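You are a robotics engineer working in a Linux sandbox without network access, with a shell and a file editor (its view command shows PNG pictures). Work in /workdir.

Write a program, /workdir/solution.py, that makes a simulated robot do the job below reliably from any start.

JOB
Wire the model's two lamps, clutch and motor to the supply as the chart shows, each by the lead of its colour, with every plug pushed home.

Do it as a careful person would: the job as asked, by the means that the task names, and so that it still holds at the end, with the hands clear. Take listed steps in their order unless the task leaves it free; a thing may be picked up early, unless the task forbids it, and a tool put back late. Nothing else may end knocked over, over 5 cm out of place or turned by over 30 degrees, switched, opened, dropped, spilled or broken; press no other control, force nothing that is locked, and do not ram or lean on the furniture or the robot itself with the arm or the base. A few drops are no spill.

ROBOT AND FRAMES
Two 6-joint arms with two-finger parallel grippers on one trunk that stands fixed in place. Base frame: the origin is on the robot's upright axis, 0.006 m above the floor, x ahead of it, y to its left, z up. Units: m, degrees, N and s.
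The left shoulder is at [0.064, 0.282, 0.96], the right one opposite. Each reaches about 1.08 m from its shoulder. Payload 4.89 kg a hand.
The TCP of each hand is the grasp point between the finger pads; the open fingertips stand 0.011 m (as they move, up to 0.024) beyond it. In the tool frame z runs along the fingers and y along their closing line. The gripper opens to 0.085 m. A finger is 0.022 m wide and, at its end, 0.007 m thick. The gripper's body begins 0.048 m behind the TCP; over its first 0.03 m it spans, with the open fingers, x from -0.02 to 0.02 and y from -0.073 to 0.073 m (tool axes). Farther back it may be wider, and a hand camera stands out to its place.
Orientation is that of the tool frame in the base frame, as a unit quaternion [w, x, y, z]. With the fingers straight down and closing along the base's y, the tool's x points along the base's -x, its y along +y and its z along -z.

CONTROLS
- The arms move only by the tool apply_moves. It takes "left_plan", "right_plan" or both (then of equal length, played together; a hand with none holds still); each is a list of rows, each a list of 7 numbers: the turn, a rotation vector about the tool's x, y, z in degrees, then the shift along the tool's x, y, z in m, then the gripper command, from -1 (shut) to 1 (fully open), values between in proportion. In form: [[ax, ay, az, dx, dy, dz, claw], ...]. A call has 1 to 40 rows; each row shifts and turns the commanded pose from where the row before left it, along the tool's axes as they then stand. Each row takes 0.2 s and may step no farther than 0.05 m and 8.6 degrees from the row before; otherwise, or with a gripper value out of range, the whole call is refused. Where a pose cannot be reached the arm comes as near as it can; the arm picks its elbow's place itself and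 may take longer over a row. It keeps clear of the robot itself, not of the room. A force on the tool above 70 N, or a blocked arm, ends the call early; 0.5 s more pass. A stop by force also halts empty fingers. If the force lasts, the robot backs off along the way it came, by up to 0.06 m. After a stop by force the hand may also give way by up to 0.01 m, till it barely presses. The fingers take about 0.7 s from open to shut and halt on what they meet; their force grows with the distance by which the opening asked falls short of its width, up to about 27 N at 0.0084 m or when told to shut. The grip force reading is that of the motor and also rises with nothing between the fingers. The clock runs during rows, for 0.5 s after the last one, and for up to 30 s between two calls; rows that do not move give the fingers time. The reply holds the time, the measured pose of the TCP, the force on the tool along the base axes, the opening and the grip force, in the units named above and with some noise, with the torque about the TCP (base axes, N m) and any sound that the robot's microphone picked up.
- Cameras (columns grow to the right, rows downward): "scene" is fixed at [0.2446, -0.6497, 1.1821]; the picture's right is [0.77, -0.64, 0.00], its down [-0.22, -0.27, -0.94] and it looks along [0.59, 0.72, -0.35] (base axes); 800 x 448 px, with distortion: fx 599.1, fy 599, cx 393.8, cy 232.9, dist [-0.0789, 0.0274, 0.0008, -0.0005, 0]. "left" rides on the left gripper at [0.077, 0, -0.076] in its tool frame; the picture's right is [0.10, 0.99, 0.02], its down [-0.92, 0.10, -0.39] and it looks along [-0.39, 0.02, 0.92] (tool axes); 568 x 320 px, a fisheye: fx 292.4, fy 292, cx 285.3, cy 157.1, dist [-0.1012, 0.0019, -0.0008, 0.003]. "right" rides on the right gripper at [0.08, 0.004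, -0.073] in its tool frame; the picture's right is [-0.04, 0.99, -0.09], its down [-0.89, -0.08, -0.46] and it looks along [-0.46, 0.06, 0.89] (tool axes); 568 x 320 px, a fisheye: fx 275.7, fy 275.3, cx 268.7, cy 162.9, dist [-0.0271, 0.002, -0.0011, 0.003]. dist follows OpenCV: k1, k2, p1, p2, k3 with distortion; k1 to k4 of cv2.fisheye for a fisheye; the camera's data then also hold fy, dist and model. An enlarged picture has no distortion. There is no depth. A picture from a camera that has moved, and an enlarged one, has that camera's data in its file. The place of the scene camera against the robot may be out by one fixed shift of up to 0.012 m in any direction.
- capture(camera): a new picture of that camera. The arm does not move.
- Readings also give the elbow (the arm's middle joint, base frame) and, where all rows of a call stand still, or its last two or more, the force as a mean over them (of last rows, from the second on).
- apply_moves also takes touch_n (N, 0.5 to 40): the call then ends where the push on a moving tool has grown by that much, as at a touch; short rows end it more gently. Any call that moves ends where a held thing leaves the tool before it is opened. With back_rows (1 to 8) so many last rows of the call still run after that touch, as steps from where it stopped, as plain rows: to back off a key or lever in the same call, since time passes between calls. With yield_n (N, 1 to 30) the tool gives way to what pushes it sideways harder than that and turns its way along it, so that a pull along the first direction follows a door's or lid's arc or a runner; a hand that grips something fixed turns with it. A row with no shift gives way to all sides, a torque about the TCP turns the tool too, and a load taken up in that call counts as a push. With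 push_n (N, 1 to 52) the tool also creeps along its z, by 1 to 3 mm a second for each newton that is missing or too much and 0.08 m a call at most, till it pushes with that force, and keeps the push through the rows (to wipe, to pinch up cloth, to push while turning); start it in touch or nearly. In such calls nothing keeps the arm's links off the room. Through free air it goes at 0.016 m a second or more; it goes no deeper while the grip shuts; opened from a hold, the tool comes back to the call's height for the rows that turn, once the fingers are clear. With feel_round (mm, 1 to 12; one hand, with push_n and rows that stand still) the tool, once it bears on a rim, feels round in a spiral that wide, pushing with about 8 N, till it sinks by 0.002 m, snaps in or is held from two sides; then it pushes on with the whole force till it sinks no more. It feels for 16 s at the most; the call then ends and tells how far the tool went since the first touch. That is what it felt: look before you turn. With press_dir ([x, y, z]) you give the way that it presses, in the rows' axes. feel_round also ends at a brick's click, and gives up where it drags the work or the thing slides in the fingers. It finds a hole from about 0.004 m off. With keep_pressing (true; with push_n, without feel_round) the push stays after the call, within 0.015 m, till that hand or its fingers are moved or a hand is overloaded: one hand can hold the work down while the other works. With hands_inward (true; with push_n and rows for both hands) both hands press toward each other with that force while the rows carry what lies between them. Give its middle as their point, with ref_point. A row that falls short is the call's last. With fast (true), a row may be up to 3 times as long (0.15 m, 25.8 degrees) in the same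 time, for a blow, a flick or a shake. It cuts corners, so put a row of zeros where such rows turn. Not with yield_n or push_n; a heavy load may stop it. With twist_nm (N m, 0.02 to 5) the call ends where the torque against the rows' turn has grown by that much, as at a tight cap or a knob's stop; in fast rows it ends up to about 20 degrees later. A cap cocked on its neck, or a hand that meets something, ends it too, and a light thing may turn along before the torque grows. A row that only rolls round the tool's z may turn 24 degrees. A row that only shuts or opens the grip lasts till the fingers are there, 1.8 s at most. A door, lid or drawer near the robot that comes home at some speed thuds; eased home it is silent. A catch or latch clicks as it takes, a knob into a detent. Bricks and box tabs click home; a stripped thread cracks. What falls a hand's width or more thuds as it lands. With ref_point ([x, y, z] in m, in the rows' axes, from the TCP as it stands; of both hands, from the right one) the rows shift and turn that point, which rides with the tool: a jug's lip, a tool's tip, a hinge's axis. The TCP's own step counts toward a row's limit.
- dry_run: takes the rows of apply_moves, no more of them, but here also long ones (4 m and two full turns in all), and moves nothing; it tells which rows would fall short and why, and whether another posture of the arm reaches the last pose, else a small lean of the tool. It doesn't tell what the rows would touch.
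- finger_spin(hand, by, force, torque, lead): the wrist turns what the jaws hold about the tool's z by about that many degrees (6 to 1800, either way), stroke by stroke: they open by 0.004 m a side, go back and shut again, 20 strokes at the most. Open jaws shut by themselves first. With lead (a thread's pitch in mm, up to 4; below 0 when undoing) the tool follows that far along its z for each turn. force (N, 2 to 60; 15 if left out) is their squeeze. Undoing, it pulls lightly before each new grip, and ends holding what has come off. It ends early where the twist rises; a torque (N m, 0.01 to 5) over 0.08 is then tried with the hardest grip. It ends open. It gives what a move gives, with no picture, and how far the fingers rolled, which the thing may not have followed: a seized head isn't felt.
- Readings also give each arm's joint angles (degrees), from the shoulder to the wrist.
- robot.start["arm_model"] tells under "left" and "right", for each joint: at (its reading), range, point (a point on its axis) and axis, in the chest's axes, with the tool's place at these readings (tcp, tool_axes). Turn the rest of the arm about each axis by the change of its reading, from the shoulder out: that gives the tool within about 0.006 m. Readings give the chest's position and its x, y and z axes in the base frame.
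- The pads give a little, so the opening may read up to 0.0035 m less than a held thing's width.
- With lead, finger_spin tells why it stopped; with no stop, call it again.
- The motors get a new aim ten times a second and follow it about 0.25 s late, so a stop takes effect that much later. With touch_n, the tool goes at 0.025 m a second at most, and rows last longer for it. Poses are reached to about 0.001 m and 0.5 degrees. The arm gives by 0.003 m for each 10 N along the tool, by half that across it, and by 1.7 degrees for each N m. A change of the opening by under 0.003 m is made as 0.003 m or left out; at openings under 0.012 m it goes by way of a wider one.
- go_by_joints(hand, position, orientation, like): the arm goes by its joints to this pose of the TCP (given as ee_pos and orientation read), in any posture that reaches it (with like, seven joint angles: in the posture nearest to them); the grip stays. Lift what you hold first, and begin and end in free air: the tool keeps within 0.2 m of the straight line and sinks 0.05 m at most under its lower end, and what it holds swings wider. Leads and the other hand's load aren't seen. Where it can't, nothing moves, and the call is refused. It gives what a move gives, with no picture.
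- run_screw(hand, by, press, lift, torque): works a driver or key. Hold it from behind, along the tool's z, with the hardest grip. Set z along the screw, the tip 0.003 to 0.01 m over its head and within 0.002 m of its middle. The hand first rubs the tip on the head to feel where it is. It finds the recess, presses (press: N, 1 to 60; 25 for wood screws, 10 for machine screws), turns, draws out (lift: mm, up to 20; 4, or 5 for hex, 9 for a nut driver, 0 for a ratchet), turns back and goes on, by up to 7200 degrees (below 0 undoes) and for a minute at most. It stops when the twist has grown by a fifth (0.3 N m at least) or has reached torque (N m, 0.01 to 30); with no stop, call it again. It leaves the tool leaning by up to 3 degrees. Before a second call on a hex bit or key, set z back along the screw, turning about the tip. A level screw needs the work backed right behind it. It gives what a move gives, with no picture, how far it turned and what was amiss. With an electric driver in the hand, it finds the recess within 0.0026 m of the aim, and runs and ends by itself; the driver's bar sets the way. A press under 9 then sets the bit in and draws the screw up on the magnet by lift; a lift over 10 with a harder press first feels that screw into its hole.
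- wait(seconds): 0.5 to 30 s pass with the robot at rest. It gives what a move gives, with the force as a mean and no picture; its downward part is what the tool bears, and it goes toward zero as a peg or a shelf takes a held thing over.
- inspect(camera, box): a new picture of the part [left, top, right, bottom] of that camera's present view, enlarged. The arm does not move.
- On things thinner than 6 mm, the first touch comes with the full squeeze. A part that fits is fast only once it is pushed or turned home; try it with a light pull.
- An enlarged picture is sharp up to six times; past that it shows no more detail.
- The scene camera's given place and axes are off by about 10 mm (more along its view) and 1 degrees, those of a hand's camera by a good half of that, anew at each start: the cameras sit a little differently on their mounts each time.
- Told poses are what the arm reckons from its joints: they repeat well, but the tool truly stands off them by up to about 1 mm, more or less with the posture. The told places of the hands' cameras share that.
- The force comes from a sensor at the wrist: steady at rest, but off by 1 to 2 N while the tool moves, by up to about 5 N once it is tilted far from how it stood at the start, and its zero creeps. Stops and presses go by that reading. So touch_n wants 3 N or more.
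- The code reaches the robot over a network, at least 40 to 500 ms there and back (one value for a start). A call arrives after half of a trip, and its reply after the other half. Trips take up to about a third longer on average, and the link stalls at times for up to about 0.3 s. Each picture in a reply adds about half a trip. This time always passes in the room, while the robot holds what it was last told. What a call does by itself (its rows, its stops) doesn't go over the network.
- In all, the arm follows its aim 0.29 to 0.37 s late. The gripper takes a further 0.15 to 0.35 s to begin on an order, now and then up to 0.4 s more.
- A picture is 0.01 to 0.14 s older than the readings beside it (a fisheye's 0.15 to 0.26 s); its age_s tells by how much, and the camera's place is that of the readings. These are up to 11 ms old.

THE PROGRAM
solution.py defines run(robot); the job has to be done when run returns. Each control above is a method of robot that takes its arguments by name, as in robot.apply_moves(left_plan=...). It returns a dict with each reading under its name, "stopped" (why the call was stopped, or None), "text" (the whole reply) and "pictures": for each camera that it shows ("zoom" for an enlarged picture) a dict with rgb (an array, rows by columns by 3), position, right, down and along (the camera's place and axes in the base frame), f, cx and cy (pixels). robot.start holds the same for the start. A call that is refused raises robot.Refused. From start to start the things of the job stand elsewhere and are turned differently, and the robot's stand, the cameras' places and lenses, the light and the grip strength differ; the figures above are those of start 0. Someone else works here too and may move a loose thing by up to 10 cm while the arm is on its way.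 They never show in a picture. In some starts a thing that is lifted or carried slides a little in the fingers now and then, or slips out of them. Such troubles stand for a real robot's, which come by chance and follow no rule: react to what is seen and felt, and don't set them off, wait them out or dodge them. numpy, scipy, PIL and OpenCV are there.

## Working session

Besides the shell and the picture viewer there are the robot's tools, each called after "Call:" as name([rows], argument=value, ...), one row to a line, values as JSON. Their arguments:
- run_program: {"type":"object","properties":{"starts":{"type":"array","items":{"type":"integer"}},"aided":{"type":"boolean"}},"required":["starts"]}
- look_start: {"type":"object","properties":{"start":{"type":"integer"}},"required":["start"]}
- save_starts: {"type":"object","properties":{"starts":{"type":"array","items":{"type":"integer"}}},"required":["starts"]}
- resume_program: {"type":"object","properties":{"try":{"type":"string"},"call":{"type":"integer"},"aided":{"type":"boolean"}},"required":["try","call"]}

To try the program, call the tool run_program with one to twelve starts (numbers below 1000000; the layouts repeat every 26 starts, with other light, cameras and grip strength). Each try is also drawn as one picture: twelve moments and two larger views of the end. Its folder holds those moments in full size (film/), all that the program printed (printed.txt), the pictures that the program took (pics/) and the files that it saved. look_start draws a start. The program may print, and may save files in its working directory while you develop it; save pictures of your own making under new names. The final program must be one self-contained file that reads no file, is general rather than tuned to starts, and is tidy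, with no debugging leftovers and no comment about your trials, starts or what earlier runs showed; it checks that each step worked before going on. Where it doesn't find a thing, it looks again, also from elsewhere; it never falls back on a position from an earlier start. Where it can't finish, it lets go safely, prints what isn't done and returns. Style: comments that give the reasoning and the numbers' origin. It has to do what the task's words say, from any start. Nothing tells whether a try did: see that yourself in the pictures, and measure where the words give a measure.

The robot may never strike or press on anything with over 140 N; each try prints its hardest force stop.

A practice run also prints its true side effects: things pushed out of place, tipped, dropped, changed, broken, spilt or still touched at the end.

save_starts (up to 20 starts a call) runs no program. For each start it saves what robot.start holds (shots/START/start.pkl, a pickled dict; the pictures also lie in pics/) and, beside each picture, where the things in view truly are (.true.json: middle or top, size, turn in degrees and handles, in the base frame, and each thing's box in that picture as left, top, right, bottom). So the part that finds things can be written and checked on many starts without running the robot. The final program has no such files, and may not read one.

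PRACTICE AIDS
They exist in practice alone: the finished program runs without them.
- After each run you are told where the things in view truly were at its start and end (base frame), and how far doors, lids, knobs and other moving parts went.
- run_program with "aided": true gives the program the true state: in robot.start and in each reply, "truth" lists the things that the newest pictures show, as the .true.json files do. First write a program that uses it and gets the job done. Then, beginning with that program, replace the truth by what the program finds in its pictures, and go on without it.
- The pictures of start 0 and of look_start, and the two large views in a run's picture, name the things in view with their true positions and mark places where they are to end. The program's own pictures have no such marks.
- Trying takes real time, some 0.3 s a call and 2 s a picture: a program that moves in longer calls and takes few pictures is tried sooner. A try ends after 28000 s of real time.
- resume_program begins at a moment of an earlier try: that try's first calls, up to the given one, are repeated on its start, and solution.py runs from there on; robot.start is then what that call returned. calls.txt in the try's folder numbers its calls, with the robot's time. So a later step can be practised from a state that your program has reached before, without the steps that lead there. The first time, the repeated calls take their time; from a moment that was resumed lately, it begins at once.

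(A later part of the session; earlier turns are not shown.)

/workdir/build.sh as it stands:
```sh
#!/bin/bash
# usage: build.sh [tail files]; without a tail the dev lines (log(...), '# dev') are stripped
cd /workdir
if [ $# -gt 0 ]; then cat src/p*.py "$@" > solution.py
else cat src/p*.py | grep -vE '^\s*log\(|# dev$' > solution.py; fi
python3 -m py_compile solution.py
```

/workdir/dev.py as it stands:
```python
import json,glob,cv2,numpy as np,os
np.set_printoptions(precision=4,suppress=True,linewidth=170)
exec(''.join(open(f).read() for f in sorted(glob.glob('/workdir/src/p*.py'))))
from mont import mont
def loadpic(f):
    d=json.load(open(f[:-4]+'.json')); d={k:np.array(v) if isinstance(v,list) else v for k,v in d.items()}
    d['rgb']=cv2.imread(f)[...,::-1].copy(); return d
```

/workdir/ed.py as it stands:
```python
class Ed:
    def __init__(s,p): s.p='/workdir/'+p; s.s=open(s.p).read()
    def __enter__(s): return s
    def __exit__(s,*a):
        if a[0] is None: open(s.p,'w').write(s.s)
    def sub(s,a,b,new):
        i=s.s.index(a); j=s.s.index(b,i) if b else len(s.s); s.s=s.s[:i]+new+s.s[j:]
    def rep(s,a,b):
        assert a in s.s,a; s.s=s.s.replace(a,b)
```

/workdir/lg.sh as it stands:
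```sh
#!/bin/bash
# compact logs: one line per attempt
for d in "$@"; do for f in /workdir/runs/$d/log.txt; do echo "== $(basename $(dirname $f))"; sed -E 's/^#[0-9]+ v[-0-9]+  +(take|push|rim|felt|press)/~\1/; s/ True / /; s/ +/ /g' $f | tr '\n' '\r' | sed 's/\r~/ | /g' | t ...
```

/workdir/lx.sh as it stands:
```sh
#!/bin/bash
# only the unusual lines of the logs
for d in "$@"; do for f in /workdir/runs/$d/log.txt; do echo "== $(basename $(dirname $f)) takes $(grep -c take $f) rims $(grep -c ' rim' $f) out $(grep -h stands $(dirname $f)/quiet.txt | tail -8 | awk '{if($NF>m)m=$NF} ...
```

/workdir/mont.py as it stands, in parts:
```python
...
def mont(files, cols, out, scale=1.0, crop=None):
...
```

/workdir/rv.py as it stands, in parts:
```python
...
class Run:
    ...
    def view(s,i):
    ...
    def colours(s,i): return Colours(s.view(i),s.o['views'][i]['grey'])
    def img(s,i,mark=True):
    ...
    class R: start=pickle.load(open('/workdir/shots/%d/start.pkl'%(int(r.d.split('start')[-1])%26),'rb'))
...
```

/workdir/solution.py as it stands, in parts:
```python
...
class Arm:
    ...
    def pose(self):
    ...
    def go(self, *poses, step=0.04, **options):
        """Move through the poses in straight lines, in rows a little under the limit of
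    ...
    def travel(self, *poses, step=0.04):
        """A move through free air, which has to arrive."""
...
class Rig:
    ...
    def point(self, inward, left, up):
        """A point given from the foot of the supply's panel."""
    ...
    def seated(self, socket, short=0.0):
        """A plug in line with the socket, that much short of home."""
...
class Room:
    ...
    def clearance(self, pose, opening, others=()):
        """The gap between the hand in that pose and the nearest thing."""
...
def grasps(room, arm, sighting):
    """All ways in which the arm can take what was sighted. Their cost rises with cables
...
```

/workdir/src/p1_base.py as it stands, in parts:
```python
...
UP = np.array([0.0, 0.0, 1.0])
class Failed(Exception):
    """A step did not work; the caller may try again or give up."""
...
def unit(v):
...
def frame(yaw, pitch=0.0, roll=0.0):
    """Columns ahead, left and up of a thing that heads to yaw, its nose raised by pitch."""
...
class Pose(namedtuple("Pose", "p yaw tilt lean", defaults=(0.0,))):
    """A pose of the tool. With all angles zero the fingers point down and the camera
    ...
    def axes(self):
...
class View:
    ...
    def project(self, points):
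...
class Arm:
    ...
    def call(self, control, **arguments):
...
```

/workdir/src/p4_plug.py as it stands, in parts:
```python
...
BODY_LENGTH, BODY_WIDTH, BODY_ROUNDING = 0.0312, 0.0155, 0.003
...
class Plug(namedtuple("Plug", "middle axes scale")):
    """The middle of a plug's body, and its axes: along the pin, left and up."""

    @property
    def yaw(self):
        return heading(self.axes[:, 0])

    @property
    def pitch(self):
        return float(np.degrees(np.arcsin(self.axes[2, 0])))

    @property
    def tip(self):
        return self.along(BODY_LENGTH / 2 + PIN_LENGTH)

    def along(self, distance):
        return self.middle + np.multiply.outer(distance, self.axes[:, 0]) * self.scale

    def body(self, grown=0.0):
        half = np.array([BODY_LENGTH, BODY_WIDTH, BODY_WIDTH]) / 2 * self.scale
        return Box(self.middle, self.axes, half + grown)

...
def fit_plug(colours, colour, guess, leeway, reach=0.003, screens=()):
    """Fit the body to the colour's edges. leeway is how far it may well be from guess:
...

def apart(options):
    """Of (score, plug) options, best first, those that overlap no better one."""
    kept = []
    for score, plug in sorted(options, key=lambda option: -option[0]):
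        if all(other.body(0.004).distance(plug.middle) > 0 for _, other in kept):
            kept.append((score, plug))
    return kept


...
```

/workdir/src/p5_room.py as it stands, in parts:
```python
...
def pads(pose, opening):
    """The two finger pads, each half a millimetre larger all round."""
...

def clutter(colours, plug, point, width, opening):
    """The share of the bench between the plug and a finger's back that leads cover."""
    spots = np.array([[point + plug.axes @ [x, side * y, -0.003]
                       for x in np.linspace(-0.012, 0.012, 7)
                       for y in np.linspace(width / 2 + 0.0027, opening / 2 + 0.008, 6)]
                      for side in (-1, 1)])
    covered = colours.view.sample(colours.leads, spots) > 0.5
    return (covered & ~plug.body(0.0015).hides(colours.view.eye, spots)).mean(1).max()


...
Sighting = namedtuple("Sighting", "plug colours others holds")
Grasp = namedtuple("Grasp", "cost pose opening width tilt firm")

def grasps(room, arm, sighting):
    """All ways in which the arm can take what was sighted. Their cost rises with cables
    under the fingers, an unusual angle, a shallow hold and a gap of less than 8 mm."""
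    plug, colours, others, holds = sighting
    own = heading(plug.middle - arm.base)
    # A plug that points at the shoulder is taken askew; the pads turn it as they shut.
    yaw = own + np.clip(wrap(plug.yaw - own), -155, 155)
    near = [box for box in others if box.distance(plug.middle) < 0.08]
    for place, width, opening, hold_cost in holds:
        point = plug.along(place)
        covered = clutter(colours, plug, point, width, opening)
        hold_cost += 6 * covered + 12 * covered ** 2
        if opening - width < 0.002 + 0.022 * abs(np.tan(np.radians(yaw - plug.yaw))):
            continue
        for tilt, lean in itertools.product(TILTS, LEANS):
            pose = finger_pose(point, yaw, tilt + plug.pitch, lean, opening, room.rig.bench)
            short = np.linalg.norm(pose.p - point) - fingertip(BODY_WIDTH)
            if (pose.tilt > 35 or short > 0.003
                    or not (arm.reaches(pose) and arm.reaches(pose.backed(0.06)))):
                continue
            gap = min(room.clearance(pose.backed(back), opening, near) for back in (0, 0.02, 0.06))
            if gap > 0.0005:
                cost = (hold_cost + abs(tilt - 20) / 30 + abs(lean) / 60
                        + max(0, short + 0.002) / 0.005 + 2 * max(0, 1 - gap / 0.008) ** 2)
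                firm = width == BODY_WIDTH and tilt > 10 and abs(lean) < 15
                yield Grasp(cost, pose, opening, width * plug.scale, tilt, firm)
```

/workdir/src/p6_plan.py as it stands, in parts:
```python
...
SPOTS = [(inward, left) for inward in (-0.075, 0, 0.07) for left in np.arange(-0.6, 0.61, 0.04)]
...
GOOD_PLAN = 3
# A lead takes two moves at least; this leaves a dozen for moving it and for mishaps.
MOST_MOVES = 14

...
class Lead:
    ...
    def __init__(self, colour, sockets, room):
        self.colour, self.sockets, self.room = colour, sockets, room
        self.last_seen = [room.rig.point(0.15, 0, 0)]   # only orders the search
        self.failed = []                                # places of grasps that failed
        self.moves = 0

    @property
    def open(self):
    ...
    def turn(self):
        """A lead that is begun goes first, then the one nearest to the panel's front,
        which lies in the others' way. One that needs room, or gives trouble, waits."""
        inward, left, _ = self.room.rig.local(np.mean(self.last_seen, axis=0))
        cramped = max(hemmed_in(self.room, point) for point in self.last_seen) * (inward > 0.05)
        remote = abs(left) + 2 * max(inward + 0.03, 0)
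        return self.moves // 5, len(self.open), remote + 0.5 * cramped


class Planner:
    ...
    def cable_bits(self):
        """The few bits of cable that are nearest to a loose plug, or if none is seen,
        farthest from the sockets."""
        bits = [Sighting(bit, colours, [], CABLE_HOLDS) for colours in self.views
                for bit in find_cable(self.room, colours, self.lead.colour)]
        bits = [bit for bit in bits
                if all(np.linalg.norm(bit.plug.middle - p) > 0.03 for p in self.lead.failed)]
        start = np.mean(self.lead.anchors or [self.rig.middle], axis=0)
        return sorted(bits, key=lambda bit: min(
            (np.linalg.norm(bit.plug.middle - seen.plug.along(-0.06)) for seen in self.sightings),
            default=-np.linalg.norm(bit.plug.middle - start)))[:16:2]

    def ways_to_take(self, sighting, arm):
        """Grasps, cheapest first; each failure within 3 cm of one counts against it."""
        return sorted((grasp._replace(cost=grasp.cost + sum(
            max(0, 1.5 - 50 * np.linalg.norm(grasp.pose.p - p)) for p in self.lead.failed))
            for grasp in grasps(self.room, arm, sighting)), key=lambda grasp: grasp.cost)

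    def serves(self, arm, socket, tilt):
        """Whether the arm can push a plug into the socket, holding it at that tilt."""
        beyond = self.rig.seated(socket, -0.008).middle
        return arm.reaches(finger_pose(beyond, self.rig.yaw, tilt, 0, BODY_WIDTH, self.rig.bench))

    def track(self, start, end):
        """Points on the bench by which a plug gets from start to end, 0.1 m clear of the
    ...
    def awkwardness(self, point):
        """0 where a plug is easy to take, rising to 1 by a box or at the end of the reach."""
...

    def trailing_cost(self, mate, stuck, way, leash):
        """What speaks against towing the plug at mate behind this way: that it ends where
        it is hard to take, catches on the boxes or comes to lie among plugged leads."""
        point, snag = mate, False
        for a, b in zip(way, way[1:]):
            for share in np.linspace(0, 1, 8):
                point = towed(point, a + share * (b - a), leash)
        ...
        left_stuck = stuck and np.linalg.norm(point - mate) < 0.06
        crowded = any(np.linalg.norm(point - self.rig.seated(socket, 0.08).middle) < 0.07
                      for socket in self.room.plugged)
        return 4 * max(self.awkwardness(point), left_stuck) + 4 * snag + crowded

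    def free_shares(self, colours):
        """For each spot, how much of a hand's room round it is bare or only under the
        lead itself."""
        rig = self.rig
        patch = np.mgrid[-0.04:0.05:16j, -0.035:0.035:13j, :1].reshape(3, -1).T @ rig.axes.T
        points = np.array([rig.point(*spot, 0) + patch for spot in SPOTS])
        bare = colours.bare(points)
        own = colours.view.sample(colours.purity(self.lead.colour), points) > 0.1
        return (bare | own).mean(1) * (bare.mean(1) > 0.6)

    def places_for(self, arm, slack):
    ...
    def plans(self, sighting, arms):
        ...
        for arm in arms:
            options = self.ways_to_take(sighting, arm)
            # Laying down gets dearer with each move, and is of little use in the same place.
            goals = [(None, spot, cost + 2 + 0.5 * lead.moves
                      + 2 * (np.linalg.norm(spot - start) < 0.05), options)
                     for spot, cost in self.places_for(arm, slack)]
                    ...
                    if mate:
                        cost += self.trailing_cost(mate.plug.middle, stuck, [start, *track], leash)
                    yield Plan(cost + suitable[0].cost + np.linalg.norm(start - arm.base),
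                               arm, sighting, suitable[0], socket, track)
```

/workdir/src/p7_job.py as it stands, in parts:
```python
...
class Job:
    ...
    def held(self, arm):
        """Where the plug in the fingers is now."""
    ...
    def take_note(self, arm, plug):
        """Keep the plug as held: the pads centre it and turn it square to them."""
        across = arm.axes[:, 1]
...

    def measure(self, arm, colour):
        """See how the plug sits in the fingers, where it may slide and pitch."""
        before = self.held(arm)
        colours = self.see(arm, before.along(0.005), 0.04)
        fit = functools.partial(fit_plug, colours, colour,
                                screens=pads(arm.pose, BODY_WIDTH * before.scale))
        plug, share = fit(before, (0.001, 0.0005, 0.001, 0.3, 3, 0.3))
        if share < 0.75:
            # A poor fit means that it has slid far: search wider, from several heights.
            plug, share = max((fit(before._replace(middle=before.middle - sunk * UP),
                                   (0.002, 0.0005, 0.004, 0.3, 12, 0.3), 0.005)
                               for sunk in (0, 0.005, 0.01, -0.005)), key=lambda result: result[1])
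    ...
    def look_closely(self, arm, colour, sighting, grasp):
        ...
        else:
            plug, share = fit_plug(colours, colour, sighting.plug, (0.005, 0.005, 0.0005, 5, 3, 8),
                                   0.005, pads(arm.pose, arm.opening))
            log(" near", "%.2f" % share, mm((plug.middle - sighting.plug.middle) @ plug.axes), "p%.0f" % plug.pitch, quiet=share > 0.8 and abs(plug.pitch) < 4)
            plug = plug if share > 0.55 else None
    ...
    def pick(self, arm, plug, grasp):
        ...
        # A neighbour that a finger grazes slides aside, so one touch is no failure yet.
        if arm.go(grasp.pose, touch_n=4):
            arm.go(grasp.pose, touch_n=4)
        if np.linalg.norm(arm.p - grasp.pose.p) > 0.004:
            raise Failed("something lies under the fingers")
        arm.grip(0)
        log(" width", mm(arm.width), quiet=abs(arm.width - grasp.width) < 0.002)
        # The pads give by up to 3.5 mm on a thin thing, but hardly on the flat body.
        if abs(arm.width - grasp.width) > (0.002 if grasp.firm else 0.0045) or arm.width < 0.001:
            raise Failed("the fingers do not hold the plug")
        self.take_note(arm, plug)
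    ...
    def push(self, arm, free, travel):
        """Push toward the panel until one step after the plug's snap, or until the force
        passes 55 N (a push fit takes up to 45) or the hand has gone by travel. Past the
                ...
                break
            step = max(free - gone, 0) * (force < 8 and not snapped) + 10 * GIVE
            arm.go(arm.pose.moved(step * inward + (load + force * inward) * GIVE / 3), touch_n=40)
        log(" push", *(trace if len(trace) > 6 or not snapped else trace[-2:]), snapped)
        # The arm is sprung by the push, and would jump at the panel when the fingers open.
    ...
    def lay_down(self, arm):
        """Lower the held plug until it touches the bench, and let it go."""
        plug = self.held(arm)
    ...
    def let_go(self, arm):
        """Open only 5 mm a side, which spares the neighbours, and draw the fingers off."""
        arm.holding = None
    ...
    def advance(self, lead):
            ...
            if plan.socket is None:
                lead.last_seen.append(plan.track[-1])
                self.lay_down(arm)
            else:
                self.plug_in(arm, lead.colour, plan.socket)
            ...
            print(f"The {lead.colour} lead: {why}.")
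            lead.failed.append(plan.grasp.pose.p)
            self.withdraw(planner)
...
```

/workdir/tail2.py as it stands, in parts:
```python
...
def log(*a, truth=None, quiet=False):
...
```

View /tmp/a.png

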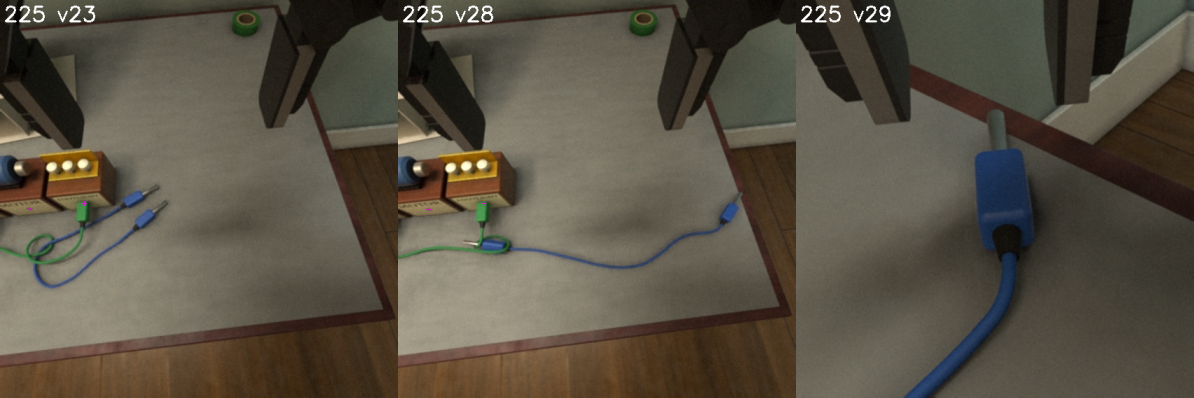

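```bash
cd /workdir && python3 - <<'EOF'
from ed import Ed
with Ed('src/p6_plan.py') as e:
    e.rep('''# A lead takes two moves at least; this leaves a dozen for moving it and for mishaps.
MOST_MOVES = 14''','''# A lead takes two moves at least; the rest is for untangling it and for mishaps.
MOST_MOVES = 20''')
    e.rep('''        self.failed = []                                # places of grasps that failed
        self.moves = 0
''','''        self.failed = []                                # grasps that came to nothing
        self.moves = self.laid_down = 0
''')
    e.rep('''                if all(np.linalg.norm(bit.plug.middle - p) > 0.03 for p in self.lead.failed)]''',
          '''                if all(np.linalg.norm(bit.plug.middle - bad.pose.p) > 0.03
                       for bad in self.lead.failed)]''')
    e.sub('''        """Grasps, cheapest first;''','''    def serves''','''        """Grasps, cheapest first; each failure with the same part within 6 cm counts
        against one."""
        def penalty(grasp):
            return sum(2 * max(0, 1 - np.linalg.norm(grasp.pose.p - bad.pose.p) / 0.06)
                       for bad in self.lead.failed if bad.width == grasp.width)

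        return sorted((grasp._replace(cost=grasp.cost + penalty(grasp))
                       for grasp in grasps(self.room, arm, sighting)), key=lambda grasp: grasp.cost)

''')
    e.rep('''def trailing_cost(self, mate, stuck, way, leash):''','''def trailing_cost(self, mate, stuck, way, leash, socket):''')
    e.rep('''        it is hard to take, catches on the boxes or comes to lie among plugged leads."""''','''        it is hard to take, catches on the boxes, or lies under the cable of a plug that is
        in its socket by then."""''')
    e.rep('''        crowded = any(np.linalg.norm(point - self.rig.seated(socket, 0.08).middle) < 0.07
                      for socket in self.room.plugged)
        return 4 * max(self.awkwardness(point), left_stuck) + 4 * snag + crowded
''','''        gap = min((np.linalg.norm(point - self.rig.seated(each, 0.06).middle)
                   for each in {*self.room.plugged, socket} - {None}), default=1)
        crowded = max(0, 1 - gap / 0.1)
        return 4 * (max(self.awkwardness(point), left_stuck) + snag + crowded)
''')
    e.rep('''        lead itself."""
        rig = self.rig
        patch''','''        lead itself; 0 unless the bench goes on for 5 cm beyond it."""
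        rig = self.rig
        patch''')
    e.rep('''        bare = colours.bare(points)
        own''','''        beyond = np.array([rig.point(inward, left + 0.045 * np.sign(left), 0) + patch
                           for inward, left in SPOTS])
        bare = colours.bare(points)
        own''')
    e.rep('''(bare.mean(1) > 0.6)
''','''(bare.mean(1) > 0.6) * (colours.bare(beyond).mean(1) > 0.6)
''')
    e.rep('''# Laying down gets dearer with each move, and''','''# Laying down gets dearer each time, and''')
    e.rep('''0.5 * lead.moves
''','''0.5 * (1 + lead.laid_down)
''')
    e.rep('''                        cost += self.trailing_cost(mate.plug.middle, stuck, [start, *track], leash)''','''                        cost += self.trailing_cost(mate.plug.middle, stuck, [start, *track],
                                                   leash, socket)''')
with Ed('src/p7_job.py') as e:
    e.sub('''        """Push toward the panel until''','''            step = max(free''','''        """Push toward the panel until the plug has snapped and goes no deeper, or until the
        force passes 55 N (a push fit takes up to 45) or the hand has gone by travel. Past
        the free stretch it goes by 10 N at a time, and it gives way to the side."""
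        inward, start, gone, snapped = self.rig.inward, arm.p, 0, False
        trace = []  # dev
        for _ in range(12):
            load, before, gone = arm.force - arm.unloaded, gone, (arm.p - start) @ inward
            force = -load @ inward
            # The pads alone give by about 0.2 mm in a step.
            home = snapped and gone - before < 0.0005
            snapped |= "snap" in arm.heard
            trace.append("%.1f/%.0f%s" % ((travel - gone) * 1e3, force, "s" * ("snap" in arm.heard)))  # dev
            if home or force > 55 or gone > travel:
                break
''')
    e.rep('''else trace[-2:]), snapped)''','''else trace[[i for i, t in enumerate(trace) if "s" in t][0]:]), snapped)''')
    e.rep('''        """Lower the held plug until it touches the bench, and let it go."""''','''        """Lower the held plug until it touches the bench, and let it go. Its cable may turn
        it, so where there is room the fingers open by more than the body's length."""''')
    e.rep('''touch_n=4)
        self.let_go(arm)
''','''touch_n=4)
        if self.room.clearance(arm.pose, 0.05) > 0.003:
            arm.opening = 0.05
        self.let_go(arm)
''')
    e.rep('''        """Open only 5 mm a side, which spares the neighbours, and draw the fingers off."""''','''        """Open by 5 mm a side at least, which spares the neighbours, and draw the fingers off."""''')
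    e.rep('''lead.failed.append(plan.grasp.pose.p)''','''lead.failed.append(plan.grasp)''')
    e.rep('''                lead.last_seen.append(plan.track[-1])
''','''                lead.last_seen.append(plan.track[-1])
                lead.laid_down += 1
''')
EOF
sed -i 's|push \[-0-9/.s\]+ \[-0-9/.s\]+ True|push [-0-9/.]+s( [-0-9/.]+)* True|' lx.sh
./build.sh; awk 'length>100' solution.py; ./build.sh tail2.py
```

```text
(no output)
```

Call:
run_program(starts=[239,265,251,277,255,256])

```text
start 239: the program ran to its end; ended at 736 s after 286 calls; force stops 0; side effects: none; picture: runs/021_start239/film.png
truly, at the start (base frame, m): red lead middle [0.808, 0.383, 0.734]; red plug middle [0.902, 0.464, 0.738], turned -61.0 degrees; red plug middle [0.925, 0.422, 0.738], turned -61.0 degrees; yellow lead middle [0.784, 0.301, 0.737]; yellow plug middle [0.879, 0.358, 0.738], turned -89.0 degrees; yellow plug middle [0.917, 0.262, 0.738], turned -100.0 degrees; blue lead middle [0.915, -0.304, 0.734]; blue plug middle [0.954, -0.2, 0.738], turned -59.0 degrees; blue plug middle [1.025, -0.231, 0.738], turned -61.0 degrees; green lead middle [0.882, -0.359, 0.735]; green plug middle [0.996, -0.372, 0.738], turned -122.0 degrees; green plug middle [0.991, -0.435, 0.738], turned -117.0 degrees
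truly, at the end (base frame, m): red lead middle [0.776, 0.113, 0.758]; red plug middle [0.833, 0.207, 0.759], turned -4.0 degrees; red plug middle [0.831, 0.007, 0.759], turned 119.0 degrees; yellow lead middle [0.775, 0.097, 0.753]; yellow plug middle [0.832, 0.123, 0.759], turned -91.0 degrees; yellow plug middle [0.83, -0.036, 0.759], turned 79.0 degrees; blue lead middle [0.734, -0.052, 0.755]; blue plug middle [0.828, -0.152, 0.759], turned -91.0 degrees; blue plug middle [0.831, 0.051, 0.759], turned -91.0 degrees; green lead middle [0.73, -0.155, 0.749]; green plug middle [0.827, -0.236, 0.759], turned -91.0 degrees; green plug middle [0.829, -0.08, 0.759], turned -91.0 degrees
The red lead: it slipped out of the fingers.
All eight plugs are home.
home 8 t 736.0

start 265: the program ran to its end; ended at 982 s after 379 calls; force stops 0; side effects: none; picture: runs/021_start265/film.png
truly, at the start (base frame, m): red lead middle [0.808, 0.383, 0.734]; red plug middle [0.902, 0.464, 0.738], turned -61.0 degrees; red plug middle [0.925, 0.422, 0.738], turned -61.0 degrees; yellow lead middle [0.784, 0.301, 0.737]; yellow plug middle [0.879, 0.358, 0.738], turned -89.0 degrees; blue lead middle [0.915, -0.304, 0.734]; blue plug middle [1.025, -0.231, 0.738], turned -61.0 degrees; green lead middle [0.882, -0.359, 0.735]; green plug middle [0.996, -0.372, 0.738], turned -122.0 degrees; green plug middle [0.991, -0.435, 0.738], turned -117.0 degrees
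truly, at the end (base frame, m): red lead middle [0.755, 0.107, 0.751]; red plug middle [0.833, 0.207, 0.759], turned -90.0 degrees; red plug middle [0.831, 0.008, 0.759], turned 48.0 degrees; yellow lead middle [0.769, 0.092, 0.747]; yellow plug middle [0.832, 0.123, 0.759], turned -91.0 degrees; yellow plug middle [0.83, -0.036, 0.759], turned 66.0 degrees; blue lead middle [0.748, -0.052, 0.748]; blue plug middle [0.828, -0.152, 0.759], turned -91.0 degrees; blue plug middle [0.831, 0.051, 0.759], turned -91.0 degrees; green lead middle [0.731, -0.156, 0.746]; green plug middle [0.827, -0.236, 0.759], turned -91.0 degrees; green plug middle [0.829, -0.08, 0.759], turned -91.0 degrees
The red lead: it is not where it was seen.
The red lead: something lies under the fingers.
The red lead: something lies under the fingers.
The red lead: the plug did not come along.
All eight plugs are home.
home 8 t 982.1

start 251: the program ran to its end; ended at 667 s after 288 calls; force stops 0; side effects: none; picture: runs/021_start251/film.png
truly, at the start (base frame, m): red lead middle [0.835, 0.327, 0.739]; red plug middle [0.964, 0.349, 0.744], turned -90.0 degrees; red plug middle [0.947, 0.277, 0.744], turned -94.0 degrees; yellow lead middle [0.647, 0.301, 0.739]; yellow plug middle [0.762, 0.377, 0.744], turned -68.0 degrees; yellow plug middle [0.763, 0.228, 0.744], turned -111.0 degrees; blue lead middle [0.863, -0.352, 0.74]; blue plug middle [0.984, -0.336, 0.744], turned -71.0 degrees; green lead middle [0.815, -0.364, 0.743]; green plug middle [0.931, -0.403, 0.744], turned -122.0 degrees; green plug middle [0.909, -0.449, 0.744], turned -120.0 degrees
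truly, at the end (base frame, m): red lead middle [0.725, 0.07, 0.76]; red plug middle [0.823, -0.029, 0.765], turned -89.0 degrees; red plug middle [0.82, 0.17, 0.765], turned -89.0 degrees; yellow lead middle [0.725, 0.003, 0.752]; yellow plug middle [0.824, -0.074, 0.765], turned -89.0 degrees; yellow plug middle [0.821, 0.086, 0.765], turned -89.0 degrees; blue lead middle [0.763, -0.087, 0.76]; blue plug middle [0.822, 0.016, 0.765], turned -89.0 degrees; blue plug middle [0.825, -0.19, 0.765], turned -89.0 degrees; green lead middle [0.77, -0.213, 0.757]; green plug middle [0.823, -0.119, 0.765], turned -89.0 degrees; green plug middle [0.827, -0.273, 0.765], turned -89.0 degrees
All eight plugs are home.
home 8 t 667.3

start 277: the program ran to its end; ended at 1313 s after 567 calls; force stops 0; side effects: none; picture: runs/021_start277/film.png
truly, at the start (base frame, m): red lead middle [0.835, 0.327, 0.739]; red plug middle [0.964, 0.349, 0.744], turned -90.0 degrees; red plug middle [0.947, 0.277, 0.744], turned -94.0 degrees; yellow lead middle [0.647, 0.301, 0.739]; yellow plug middle [0.762, 0.377, 0.744], turned -68.0 degrees; yellow plug middle [0.763, 0.228, 0.744], turned -111.0 degrees; blue lead middle [0.863, -0.352, 0.74]; blue plug middle [0.984, -0.337, 0.744], turned -72.0 degrees; green lead middle [0.815, -0.364, 0.743]; green plug middle [0.931, -0.403, 0.744], turned -122.0 degrees; green plug middle [0.908, -0.45, 0.744], turned -120.0 degrees
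truly, at the end (base frame, m): red lead middle [0.726, 0.07, 0.759]; red plug middle [0.823, -0.029, 0.765], turned -89.0 degrees; red plug middle [0.82, 0.17, 0.765], turned -89.0 degrees; yellow lead middle [0.726, 0.003, 0.752]; yellow plug middle [0.824, -0.074, 0.765], turned -89.0 degrees; yellow plug middle [0.821, 0.086, 0.765], turned -89.0 degrees; blue lead middle [0.765, -0.123, 0.766]; blue plug middle [0.822, 0.015, 0.765], turned 126.0 degrees; blue plug middle [0.825, -0.19, 0.765], turned 91.0 degrees; green lead middle [0.776, -0.21, 0.759]; green plug middle [0.824, -0.119, 0.765], turned -89.0 degrees; green plug middle [0.827, -0.273, 0.765], turned -90.0 degrees
The blue lead: the fingers do not hold the plug.
The blue lead: the fingers do not hold the plug.
The blue lead: the fingers do not hold the plug.
The blue lead: the fingers do not hold the plug.
The blue lead: the fingers do not hold the plug.
The blue lead: the fingers do not hold the plug.
The blue lead: the fingers do not hold the plug.
The blue lead: the fingers do not hold the plug.
The blue lead: the fingers do not hold the plug.
All eight plugs are home.
home 8 t 1313.3

start 255: the program ran to its end; ended at 778 s after 273 calls; force stops 0; side effects: none; picture: runs/021_start255/film.png
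truly, at the start (base frame, m): red lead middle [0.659, 0.389, 0.741]; red plug middle [0.704, 0.505, 0.744], turned -46.0 degrees; red plug middle [0.798, 0.419, 0.744], turned -71.0 degrees; yellow lead middle [0.689, 0.332, 0.739]; yellow plug middle [0.785, 0.381, 0.744], turned -85.0 degrees; yellow plug middle [0.82, 0.357, 0.744], turned -75.0 degrees; blue lead middle [0.771, -0.255, 0.74]; blue plug middle [0.87, -0.224, 0.744], turned -100.0 degrees; blue plug middle [0.905, -0.254, 0.744], turned -96.0 degrees; green lead middle [0.785, -0.334, 0.739]; green plug middle [0.887, -0.31, 0.744], turned -119.0 degrees; green plug middle [0.916, -0.367, 0.744], turned -95.0 degrees
truly, at the end (base frame, m): red lead middle [0.736, 0.157, 0.759]; red plug middle [0.799, 0.269, 0.765], turned -85.0 degrees; red plug middle [0.815, 0.07, 0.765], turned -85.0 degrees; yellow lead middle [0.72, 0.096, 0.748]; yellow plug middle [0.819, 0.026, 0.765], turned -86.0 degrees; yellow plug middle [0.806, 0.185, 0.765], turned -85.0 degrees; blue lead middle [0.755, 0.018, 0.754]; blue plug middle [0.812, 0.113, 0.765], turned -85.0 degrees; blue plug middle [0.829, -0.09, 0.765], turned -86.0 degrees; green lead middle [0.731, -0.103, 0.754]; green plug middle [0.836, -0.173, 0.765], turned -86.0 degrees; green plug middle [0.823, -0.018, 0.765], turned -85.0 degrees
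The yellow lead: something lies under the fingers.
All eight plugs are home.
home 8 t 778.1

start 256: the program ran to its end; ended at 749 s after 286 calls; force stops 0; side effects: none; picture: runs/021_start256/film.png
truly, at the start (base frame, m): red lead middle [0.884, 0.285, 0.738]; red plug middle [0.998, 0.366, 0.743], turned -64.0 degrees; red plug middle [1.003, 0.255, 0.743], turned -79.0 degrees; yellow lead middle [0.664, 0.219, 0.74]; yellow plug middle [0.788, 0.234, 0.743], turned -74.0 degrees; yellow plug middle [0.771, 0.246, 0.743], turned -75.0 degrees; blue lead middle [0.798, -0.396, 0.738]; blue plug middle [0.904, -0.333, 0.743], turned -71.0 degrees; blue plug middle [0.92, -0.378, 0.743], turned -71.0 degrees; green lead middle [0.738, -0.41, 0.74]; green plug middle [0.87, -0.432, 0.743], turned -108.0 degrees; green plug middle [0.834, -0.464, 0.743], turned -99.0 degrees
truly, at the end (base frame, m): red lead middle [0.724, 0.088, 0.761]; red plug middle [0.812, 0.189, 0.764], turned -94.0 degrees; red plug middle [0.795, -0.01, 0.764], turned -95.0 degrees; yellow lead middle [0.703, 0.033, 0.753]; yellow plug middle [0.791, -0.054, 0.764], turned -95.0 degrees; yellow plug middle [0.805, 0.105, 0.764], turned -95.0 degrees; blue lead middle [0.714, -0.052, 0.761]; blue plug middle [0.799, 0.033, 0.764], turned -95.0 degrees; blue plug middle [0.781, -0.169, 0.764], turned -95.0 degrees; green lead middle [0.736, -0.189, 0.757]; green plug middle [0.787, -0.097, 0.764], turned -95.0 degrees; green plug middle [0.774, -0.253, 0.764], turned -95.0 degrees
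All eight plugs are home.
home 8 t 748.9
```

```bash
cd /workdir && ./lg.sh 021_start277 | cut -c1-110 | grep -v " ! " | sed -n 5,24p; ./lg.sh 021_start265 | cut -c1-120 | sed -n 3,8p; python3 - <<'EOF'
from rv import *
r=Run('021_start265'); q=Run('021_start277')
def crop(R,i,inw,left,rad=85):
    v=R.view(i); u=v.project(R.rig.point(inw,left,0)).astype(int); im=v.rgb[max(0,u[1]-rad):u[1]+rad,max(0,u[0]-rad):u[0]+rad][::-1,::-1,::-1]
    return cv2.resize(im,(568,568),interpolation=cv2.INTER_CUBIC)
import re
bad=[int(m) for m in re.findall(r'v(\d+)  ! ',open(q.d+'/log.txt').read())]; print(bad)
mont([crop(r,2,-0.02,0.34),r.img(7),r.img(12),crop(q,10,0,-0.33),q.img(bad[0]),q.img(bad[4])],3,'/tmp/a.png',0.7)
EOF
```

```text
#89 v10 green (66,-391,8,-31d) (89,-345,8,-33d) | take r -391.0 c0.0/0.9 t20 l0 w15 -> 7 | push 1.9/18s 1.8/25
#117 v17 green (-29,-286,8,-84d) | take r -287.0 c1.6/4.8 t14 l12 w6 -> [ -75. -360.]
#130 v19 green (-69,-345,8,-53d) | take r -345.0 c0.0/0.7 t20 l0 w15 -> 5 | rim 1.0 | felt [18.2 -0.2 0.1] | p
#161 v27 blue (-21,-274,8,-67d) (13,-277,8,-51d) | take r -274.0 c1.5/5.0 t0 l0 w6 -> [ -75. -560.]
#180 v32 blue (-72,-540,8,-40d) (8,-271,8,-22d) | take r -539.0 c0.0/4.8 t20 l0 w15 -> 6 | rim 1.8 | felt [17.
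#209 v39 blue (-0,-270,8,-30d)
#211 v40 near 1.00 [-2.6 -5.2 3.1] p-7 | take r -272.0 c2.1/5.9 t14 l24 w6 -> [ -75. -360.]
#222 v41 blue (-73,-356,8,-15d) | take r -357.0 c0.0/0.7 t20 l0 w15 -> 2
#228 v42 width 21.2
#233 v43 blue (-73,-357,8,-15d) | take r -357.0 c2.0/2.7 t20 l0 w15 -> 2
#239 v44 width 21.2
#245 v45 red (115,328,8,-5d) (134,399,8,-2d) | take l 328.0 c0.1/1.0 t20 l0 w15 -> 0 | push 1.6/11s 1.5/20 Tru
#265 v49 red (-10,384,8,23d) | take l 384.0 c0.0/0.8 t20 l0 w15 -> 3 | push 2.7/16s 1.7/21 1.4/29 True
#295 v56 blue (-73,-356,8,-15d) | take r -356.0 c3.8/4.6 t20 l-12 w15 -> 2
#301 v57 width 19.2
#312 v61 blue (-73,-356,8,-15d) | take r -356.0 c0.6/5.4 t20 l0 w6 -> [ -0. -360.]
#325 v63 blue (-1,-359,8,-2d) | take r -359.0 c0.0/0.8 t20 l0 w15 -> 2
#331 v64 width 20.0
#336 v65 blue (-1,-359,8,-3d) | take r -359.0 c2.0/2.8 t20 l0 w15 -> 2
#342 v66 width 19.6
#49 v5 yellow (68,280,8,-8d) (30,373,8,4d)
#51 v6 near 1.00 [-0.7 0.2 1.4] p-7 | take l 373.0 c0.1/3.7 t20 l0 w15 -> [-75. 560.]
#62 v7 yellow (44,342,8,-52d) (-62,568,8,30d)
#64 v8 near 1.00 [-1. -0.5 1.2] p-7 | take l 568.0 c0.0/0.8 t20 l0 w15 -> 1 | rim 3.5 | felt [20. 0. 0.2] | push 0.3/14s
#85 v11 yellow (8,359,8,50d) | take l 358.0 c0.4/1.3 t20 l0 w15 -> 4 | rim 0.7 | felt [17.4 -0.5 -0.3] | push 3.3/15s 2.
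#114 v18 red (-98,237,8,82d) (-118,232,8,103d) | take l 238.0 c0.6/4.0 t20 l0 w5 -> [-75. 520.]
[42, 44, 57, 64, 66, 71, 81, 101, 111]
```

View /tmp/a.png

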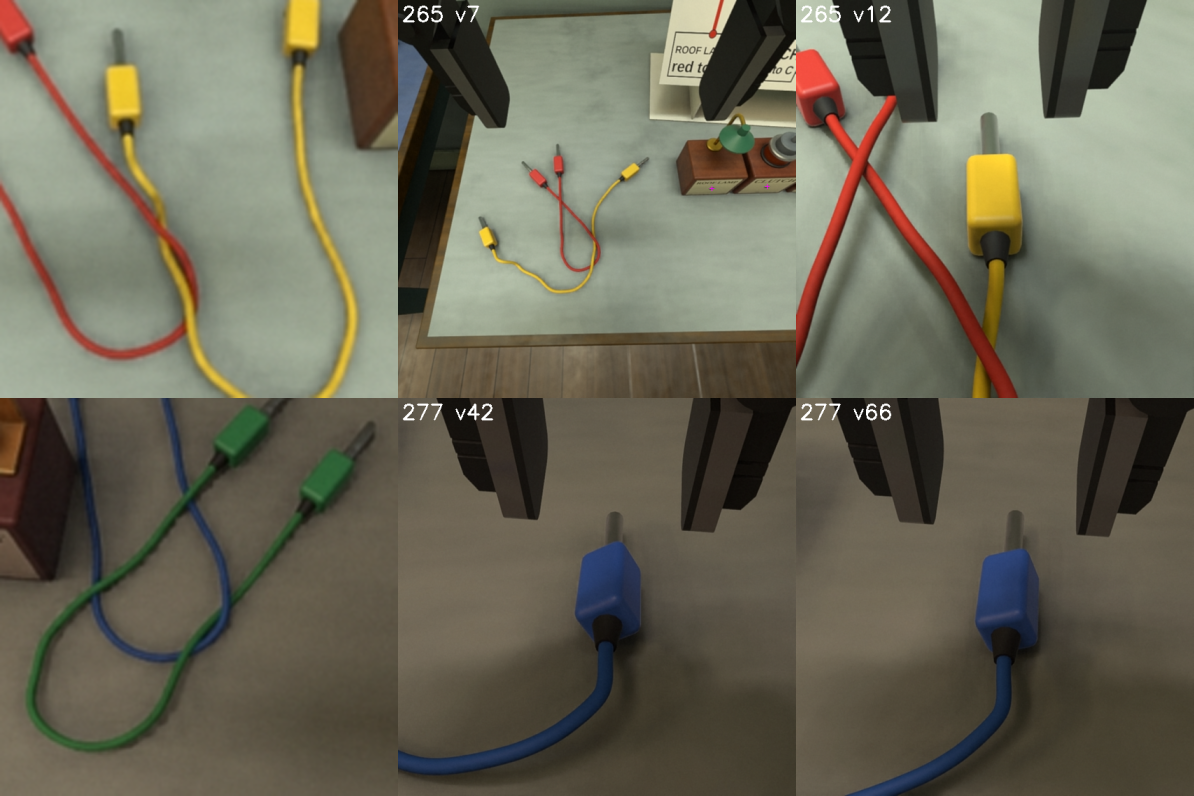

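```bash
cd /workdir && python3 - <<'EOF'
from ed import Ed
with Ed('src/p4_plug.py') as e:
    e.rep('''    @property
    def tip(self):''','''    @property
    def spread(self):
        """How much wider than its own width the body lies, if it is rolled onto an edge."""
        left, up = np.abs(unit(self.axes[2, 1:]))
        return BODY_WIDTH * self.scale * (left + up - 1)

    def rolled(self, angle):
        return self._replace(axes=self.axes @ frame(0, 0, angle))

    @property
    def tip(self):''')
    e.rep('''def apart(options):''','''def fit_lying_plug(colours, colour, guess, screens):
    """Fit a plug on the bench from near by, where it shows whether its cable's twist has
    rolled it onto an edge. Lying flat is far more common, and wins a close call."""
    fits = []
    for roll in (0, -30, 30):
        start = guess.rolled(roll)
        start = start._replace(middle=start.middle + start.spread / 2 * UP)
        plug, share = fit_plug(colours, colour, start, (0.005, 0.005, 0.0005, 5 + abs(roll) / 3, 3, 8),
                               0.005, screens)
        fits.append((share - 0.03 * bool(roll), plug))
    return max(fits, key=lambda fit: fit[0])[::-1]


def apart(options):''')
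with Ed('src/p5_room.py') as e:
    e.rep('''        point = plug.along(place)
        covered''','''        point, spread = plug.along(place), plug.spread * (width == BODY_WIDTH)
        if opening - width < 0.002 + 0.022 * abs(np.tan(np.radians(yaw - plug.yaw))):
            continue
        opening += spread
        covered''')
    e.rep('''covered ** 2
        if opening - width < 0.002 + 0.022 * abs(np.tan(np.radians(yaw - plug.yaw))):
            continue
''','''covered ** 2
''')
    e.rep('clutter(colours, plug, point, width, opening)\n        hold','clutter(colours, plug, point, width + spread, opening)\n        hold')
    e.rep('"cost pose opening width tilt firm"','"cost pose opening width spread tilt firm"')
    e.rep('width * plug.scale, tilt, firm)','width * plug.scale, spread, tilt, firm)')
with Ed('src/p7_job.py') as e:
    e.sub('''            plug, share = fit_plug(colours, colour, sighting.plug, (0.005''','''            log(" near"''','''            plug, share = fit_lying_plug(colours, colour, sighting.plug, pads(arm.pose, arm.opening))
''')
    e.rep('''"p%.0f" % plug.pitch, quiet=share > 0.8 and abs(plug.pitch) < 4)''','''"p%.0f s%.1f" % (plug.pitch, plug.spread * 1e3), quiet=share > 0.8 and abs(plug.pitch) < 8 and plug.spread < 0.002)''')
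    e.sub('''        if abs(arm.width - grasp.width) > (0.002''','''            raise Failed("the fingers do not''','''        leeway = 0.002 if grasp.firm else 0.0045
        if not max(0.001, grasp.width - leeway) < arm.width < grasp.width + grasp.spread + leeway:
''')
    e.sub('''        """Keep the plug as held:''','''    def measure''','''        """Keep the plug as held. The pads centre it and turn it square to them, unless
        they have it by two edges: then their width tells how far it is rolled."""
        across = arm.axes[:, 1]
        up = unit(np.cross(plug.axes[:, 0], across))
        square = Plug(plug.middle - across * (across @ (plug.middle - arm.p)),
                      np.column_stack([np.cross(across, up), across, up]), plug.scale)
        ratio = arm.width / (BODY_WIDTH * plug.scale)
        roll = 45 - np.degrees(np.arccos(min(ratio / np.sqrt(2), 1))) if ratio > 1.1 else 0
        seen = np.arctan2(plug.axes[:, 1] @ up, plug.axes[:, 1] @ across)
        arm.holding = square.rolled(np.copysign(roll, np.sin(4 * seen))), arm.pose

''')
    e.rep('''        before = self.held(arm)
        colours''','''        self.take_note(arm, self.held(arm))
        before = self.held(arm)
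        colours''')
    e.rep('''pads(arm.pose, BODY_WIDTH * before.scale))''','''pads(arm.pose, max(arm.width, BODY_WIDTH * before.scale)))''')
EOF
cat > t21.py <<'EOF'
from rv import *
from multiprocessing import Pool
def one(name):
    r=Run(name); out=[]
    L=open(r.d+'/log.txt').read().splitlines(); col=None
    for l in L:
        m=re.match(r'#\d+ v\d+ (red|green|blue|yellow) (.*)',l)
        if m: col=m[1]; S=[tuple(map(float,x)) for x in re.findall(r'\((-?\d+),(-?\d+),(-?\d+),(-?\d+)d',m[2].split('|')[0])]
        m=re.match(r'#\d+ v(\d+)  take . (-?[\d.]+)',l)
        if m and S:
            i=int(m[1]); s=min(S,key=lambda s:abs(s[1]-float(m[2])))
            if abs(s[1]-float(m[2]))>8: continue
            g=Plug(r.rig.point(s[0]/1e3,s[1]/1e3,BODY_WIDTH/2),frame(r.rig.yaw+s[3]),r.rig.scale)
            p,sh=fit_lying_plug(r.colours(i),col,g,pads(Pose(*r.o['views'][i]['pose']),0.03))
            out.append('v%d %.1f'%(i,p.spread*1e3)+('' if sh>0.9 else '(%.2f)'%sh))
    return name[-3:]+': '+' '.join(out)
with Pool(4) as p: print('\n'.join(p.map(one,['021_start277','021_start265','021_start255','020_start210'])))
EOF
python3 t21.py
```

```text
277: v3 0.1 v7 0.2 v11 0.1 v18 0.8 v20 0.3 v28 0.4 v33 0.6 v40 5.8 v42 5.9 v44 5.8 v46 0.1 v50 0.1 v57 5.8 v62 5.8 v64 4.8 v66 4.7 v71 4.7 v76 4.9 v81 5.1 v86 5.3 v91 4.8 v96 5.4 v101 4.7 v106 4.7 v111 5.3 v116 5.4 v121 4.8
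265: v6 0.0 v8 0.3 v12 0.2 v19 0.4 v21 1.2 v33 0.3(0.77) v43 0.1 v45 0.1 v49 0.0 v53 0.1 v57 0.1 v64 0.5 v71 0.1
255: v3 0.6 v8 0.6 v12 0.3 v19 0.8 v21 0.2 v25 0.1 v29 0.1 v36 0.3 v40 0.1 v44 0.2
210: v3 0.2 v7 0.0 v11 0.5 v15 0.1 v19 0.2 v23 0.0 v27 0.2 v31 0.2
```

```bash
cd /workdir && python3 - <<'EOF'
from ed import Ed
with Ed('src/p7_job.py') as e:
    e.rep('''        plug, share = fit(before, (0.001, 0.0005, 0.001, 0.3, 3, 0.3))
''','''        roll = 8 if before.spread > 0.001 else 0.3
        plug, share = fit(before, (0.001, 0.0005, 0.001, roll, 3, 0.3))
''')
    e.rep('(0.002, 0.0005, 0.004, 0.3, 12, 0.3)','(0.002, 0.0005, 0.004, roll, 12, 0.3)')
with Ed('src/p4_plug.py') as e:
    e.rep('''        plug, share = fit_plug(colours, colour, start, (0.005, 0.005, 0.0005, 5 + abs(roll) / 3, 3, 8),
                               0.005, screens)
''','''        leeway = (0.005, 0.005, 0.0005, 15 if roll else 5, 3, 8)
        plug, share = fit_plug(colours, colour, start, leeway, 0.005, screens)
''')
EOF
./build.sh tail2.py
./lg.sh 021_start265 | cut -c1-105 | grep -v "^#[0-9]* v[0-9]* \(green\|blue\)" | sed -n 9,26p; grep -B3 " ! " runs/021_start239/log.txt; python3 - <<'EOF'
from rv import *
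r=Run('021_start265')
mont([r.img(i) for i in (20,24,28,33,39,64)],3,'/tmp/a.png',0.6)
EOF
```

```text
#127 v20 red (-80,481,8,9d) (-63,234,8,49d) | take l 481.0 c0.0/1.8 t20 l0 w15 -> 3 | push 3.2/10s 1.8/14
#155 v27 red
#157 v28 ! it is not where it was seen
#167 v32 red (-64,123,8,-22d)
#170 v33 near 0.77 [ 1.7 -0.1 -1.9] p3 | take l 123.0 c3.2/4.0 t14 l0 w15 -> 0
#174 v33 ! something lies under the fingers
#186 v37 red (-63,121,8,-24d)
#189 v38 near 0.88 [ 22.3 -0.6 -10.6] p-11 | take l 112.0 c14.0/17.9 t14 l0 w5 -> [-75. 280.]
#193 v38 ! something lies under the fingers
#270 v54 held 0.94 [-0.3 -0.7 -0.4] dp4.5 | push 1.9/14s 1.8/23 True
#315 v63 red (-65,116,8,-28d) | take l 117.0 c2.9/6.7 t14 l12 w5 -> [-75. 280.]
#323 v64 ! the plug did not come along
#337 v68 red | take l 82.0 c2.7/11.0 t0 l0 w5 -> [-75. -40.]
#344 v69 width 2.9
#351 v70 red (-134,123,8,123d) | take l 121.0 c0.3/1.0 t20 l0 w15 -> 0 | rim 0.2 | felt [23.2 0.2 -0.7] |
#99 v14  push 3.7/16s 2.3/21 2.1/28 True
#112 v18 red (-102,242,8,82d) (-122,237,8,104d)
#114 v19  take l 245.0 c0.6/4.0 t20 l0 w5 -> [-75. 560.]
#119 v19  ! it slipped out of the fingers
```

View /tmp/a.png

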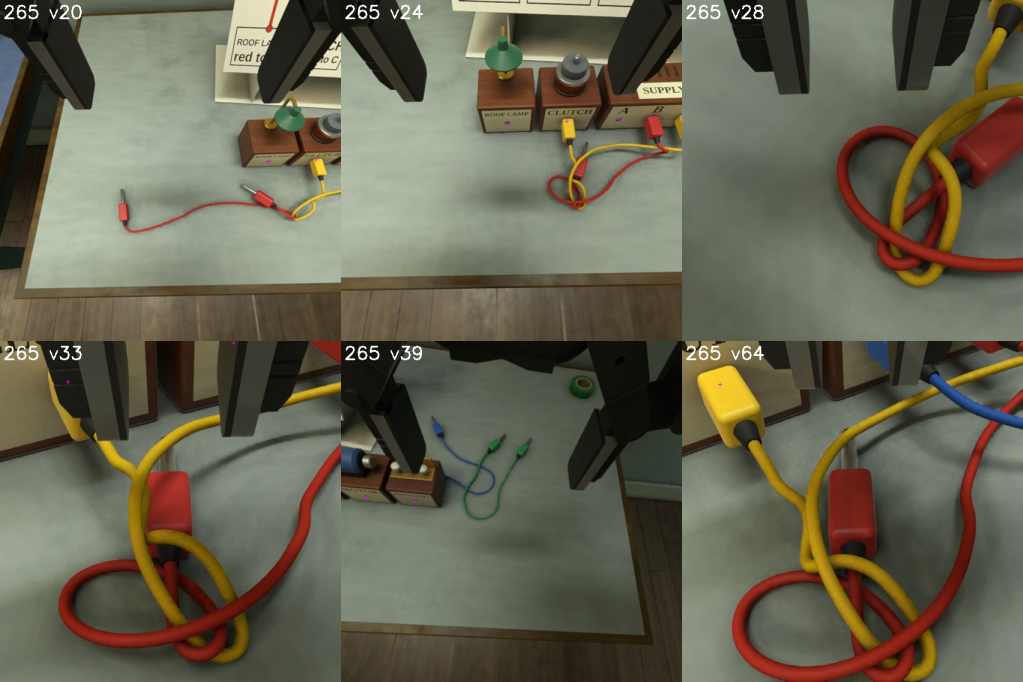

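```bash
cd /workdir && python3 - <<'EOF'
from ed import Ed
with Ed('src/p6_plan.py') as e:
    e.rep('self.moves // 5','self.moves // 8')
    e.rep('One that needs room, or gives trouble, waits.','One that needs room, or keeps failing, waits.')
EOF
./build.sh; awk 'length>100' solution.py; grep -n "log(\|mm(\|trace\|DEV" solution.py; md5sum solution.py
```

```text
            plug, share = fit_lying_plug(colours, colour, sighting.plug, pads(arm.pose, arm.opening))
609dd997e0ec737756078f0a6176e781  solution.py
```

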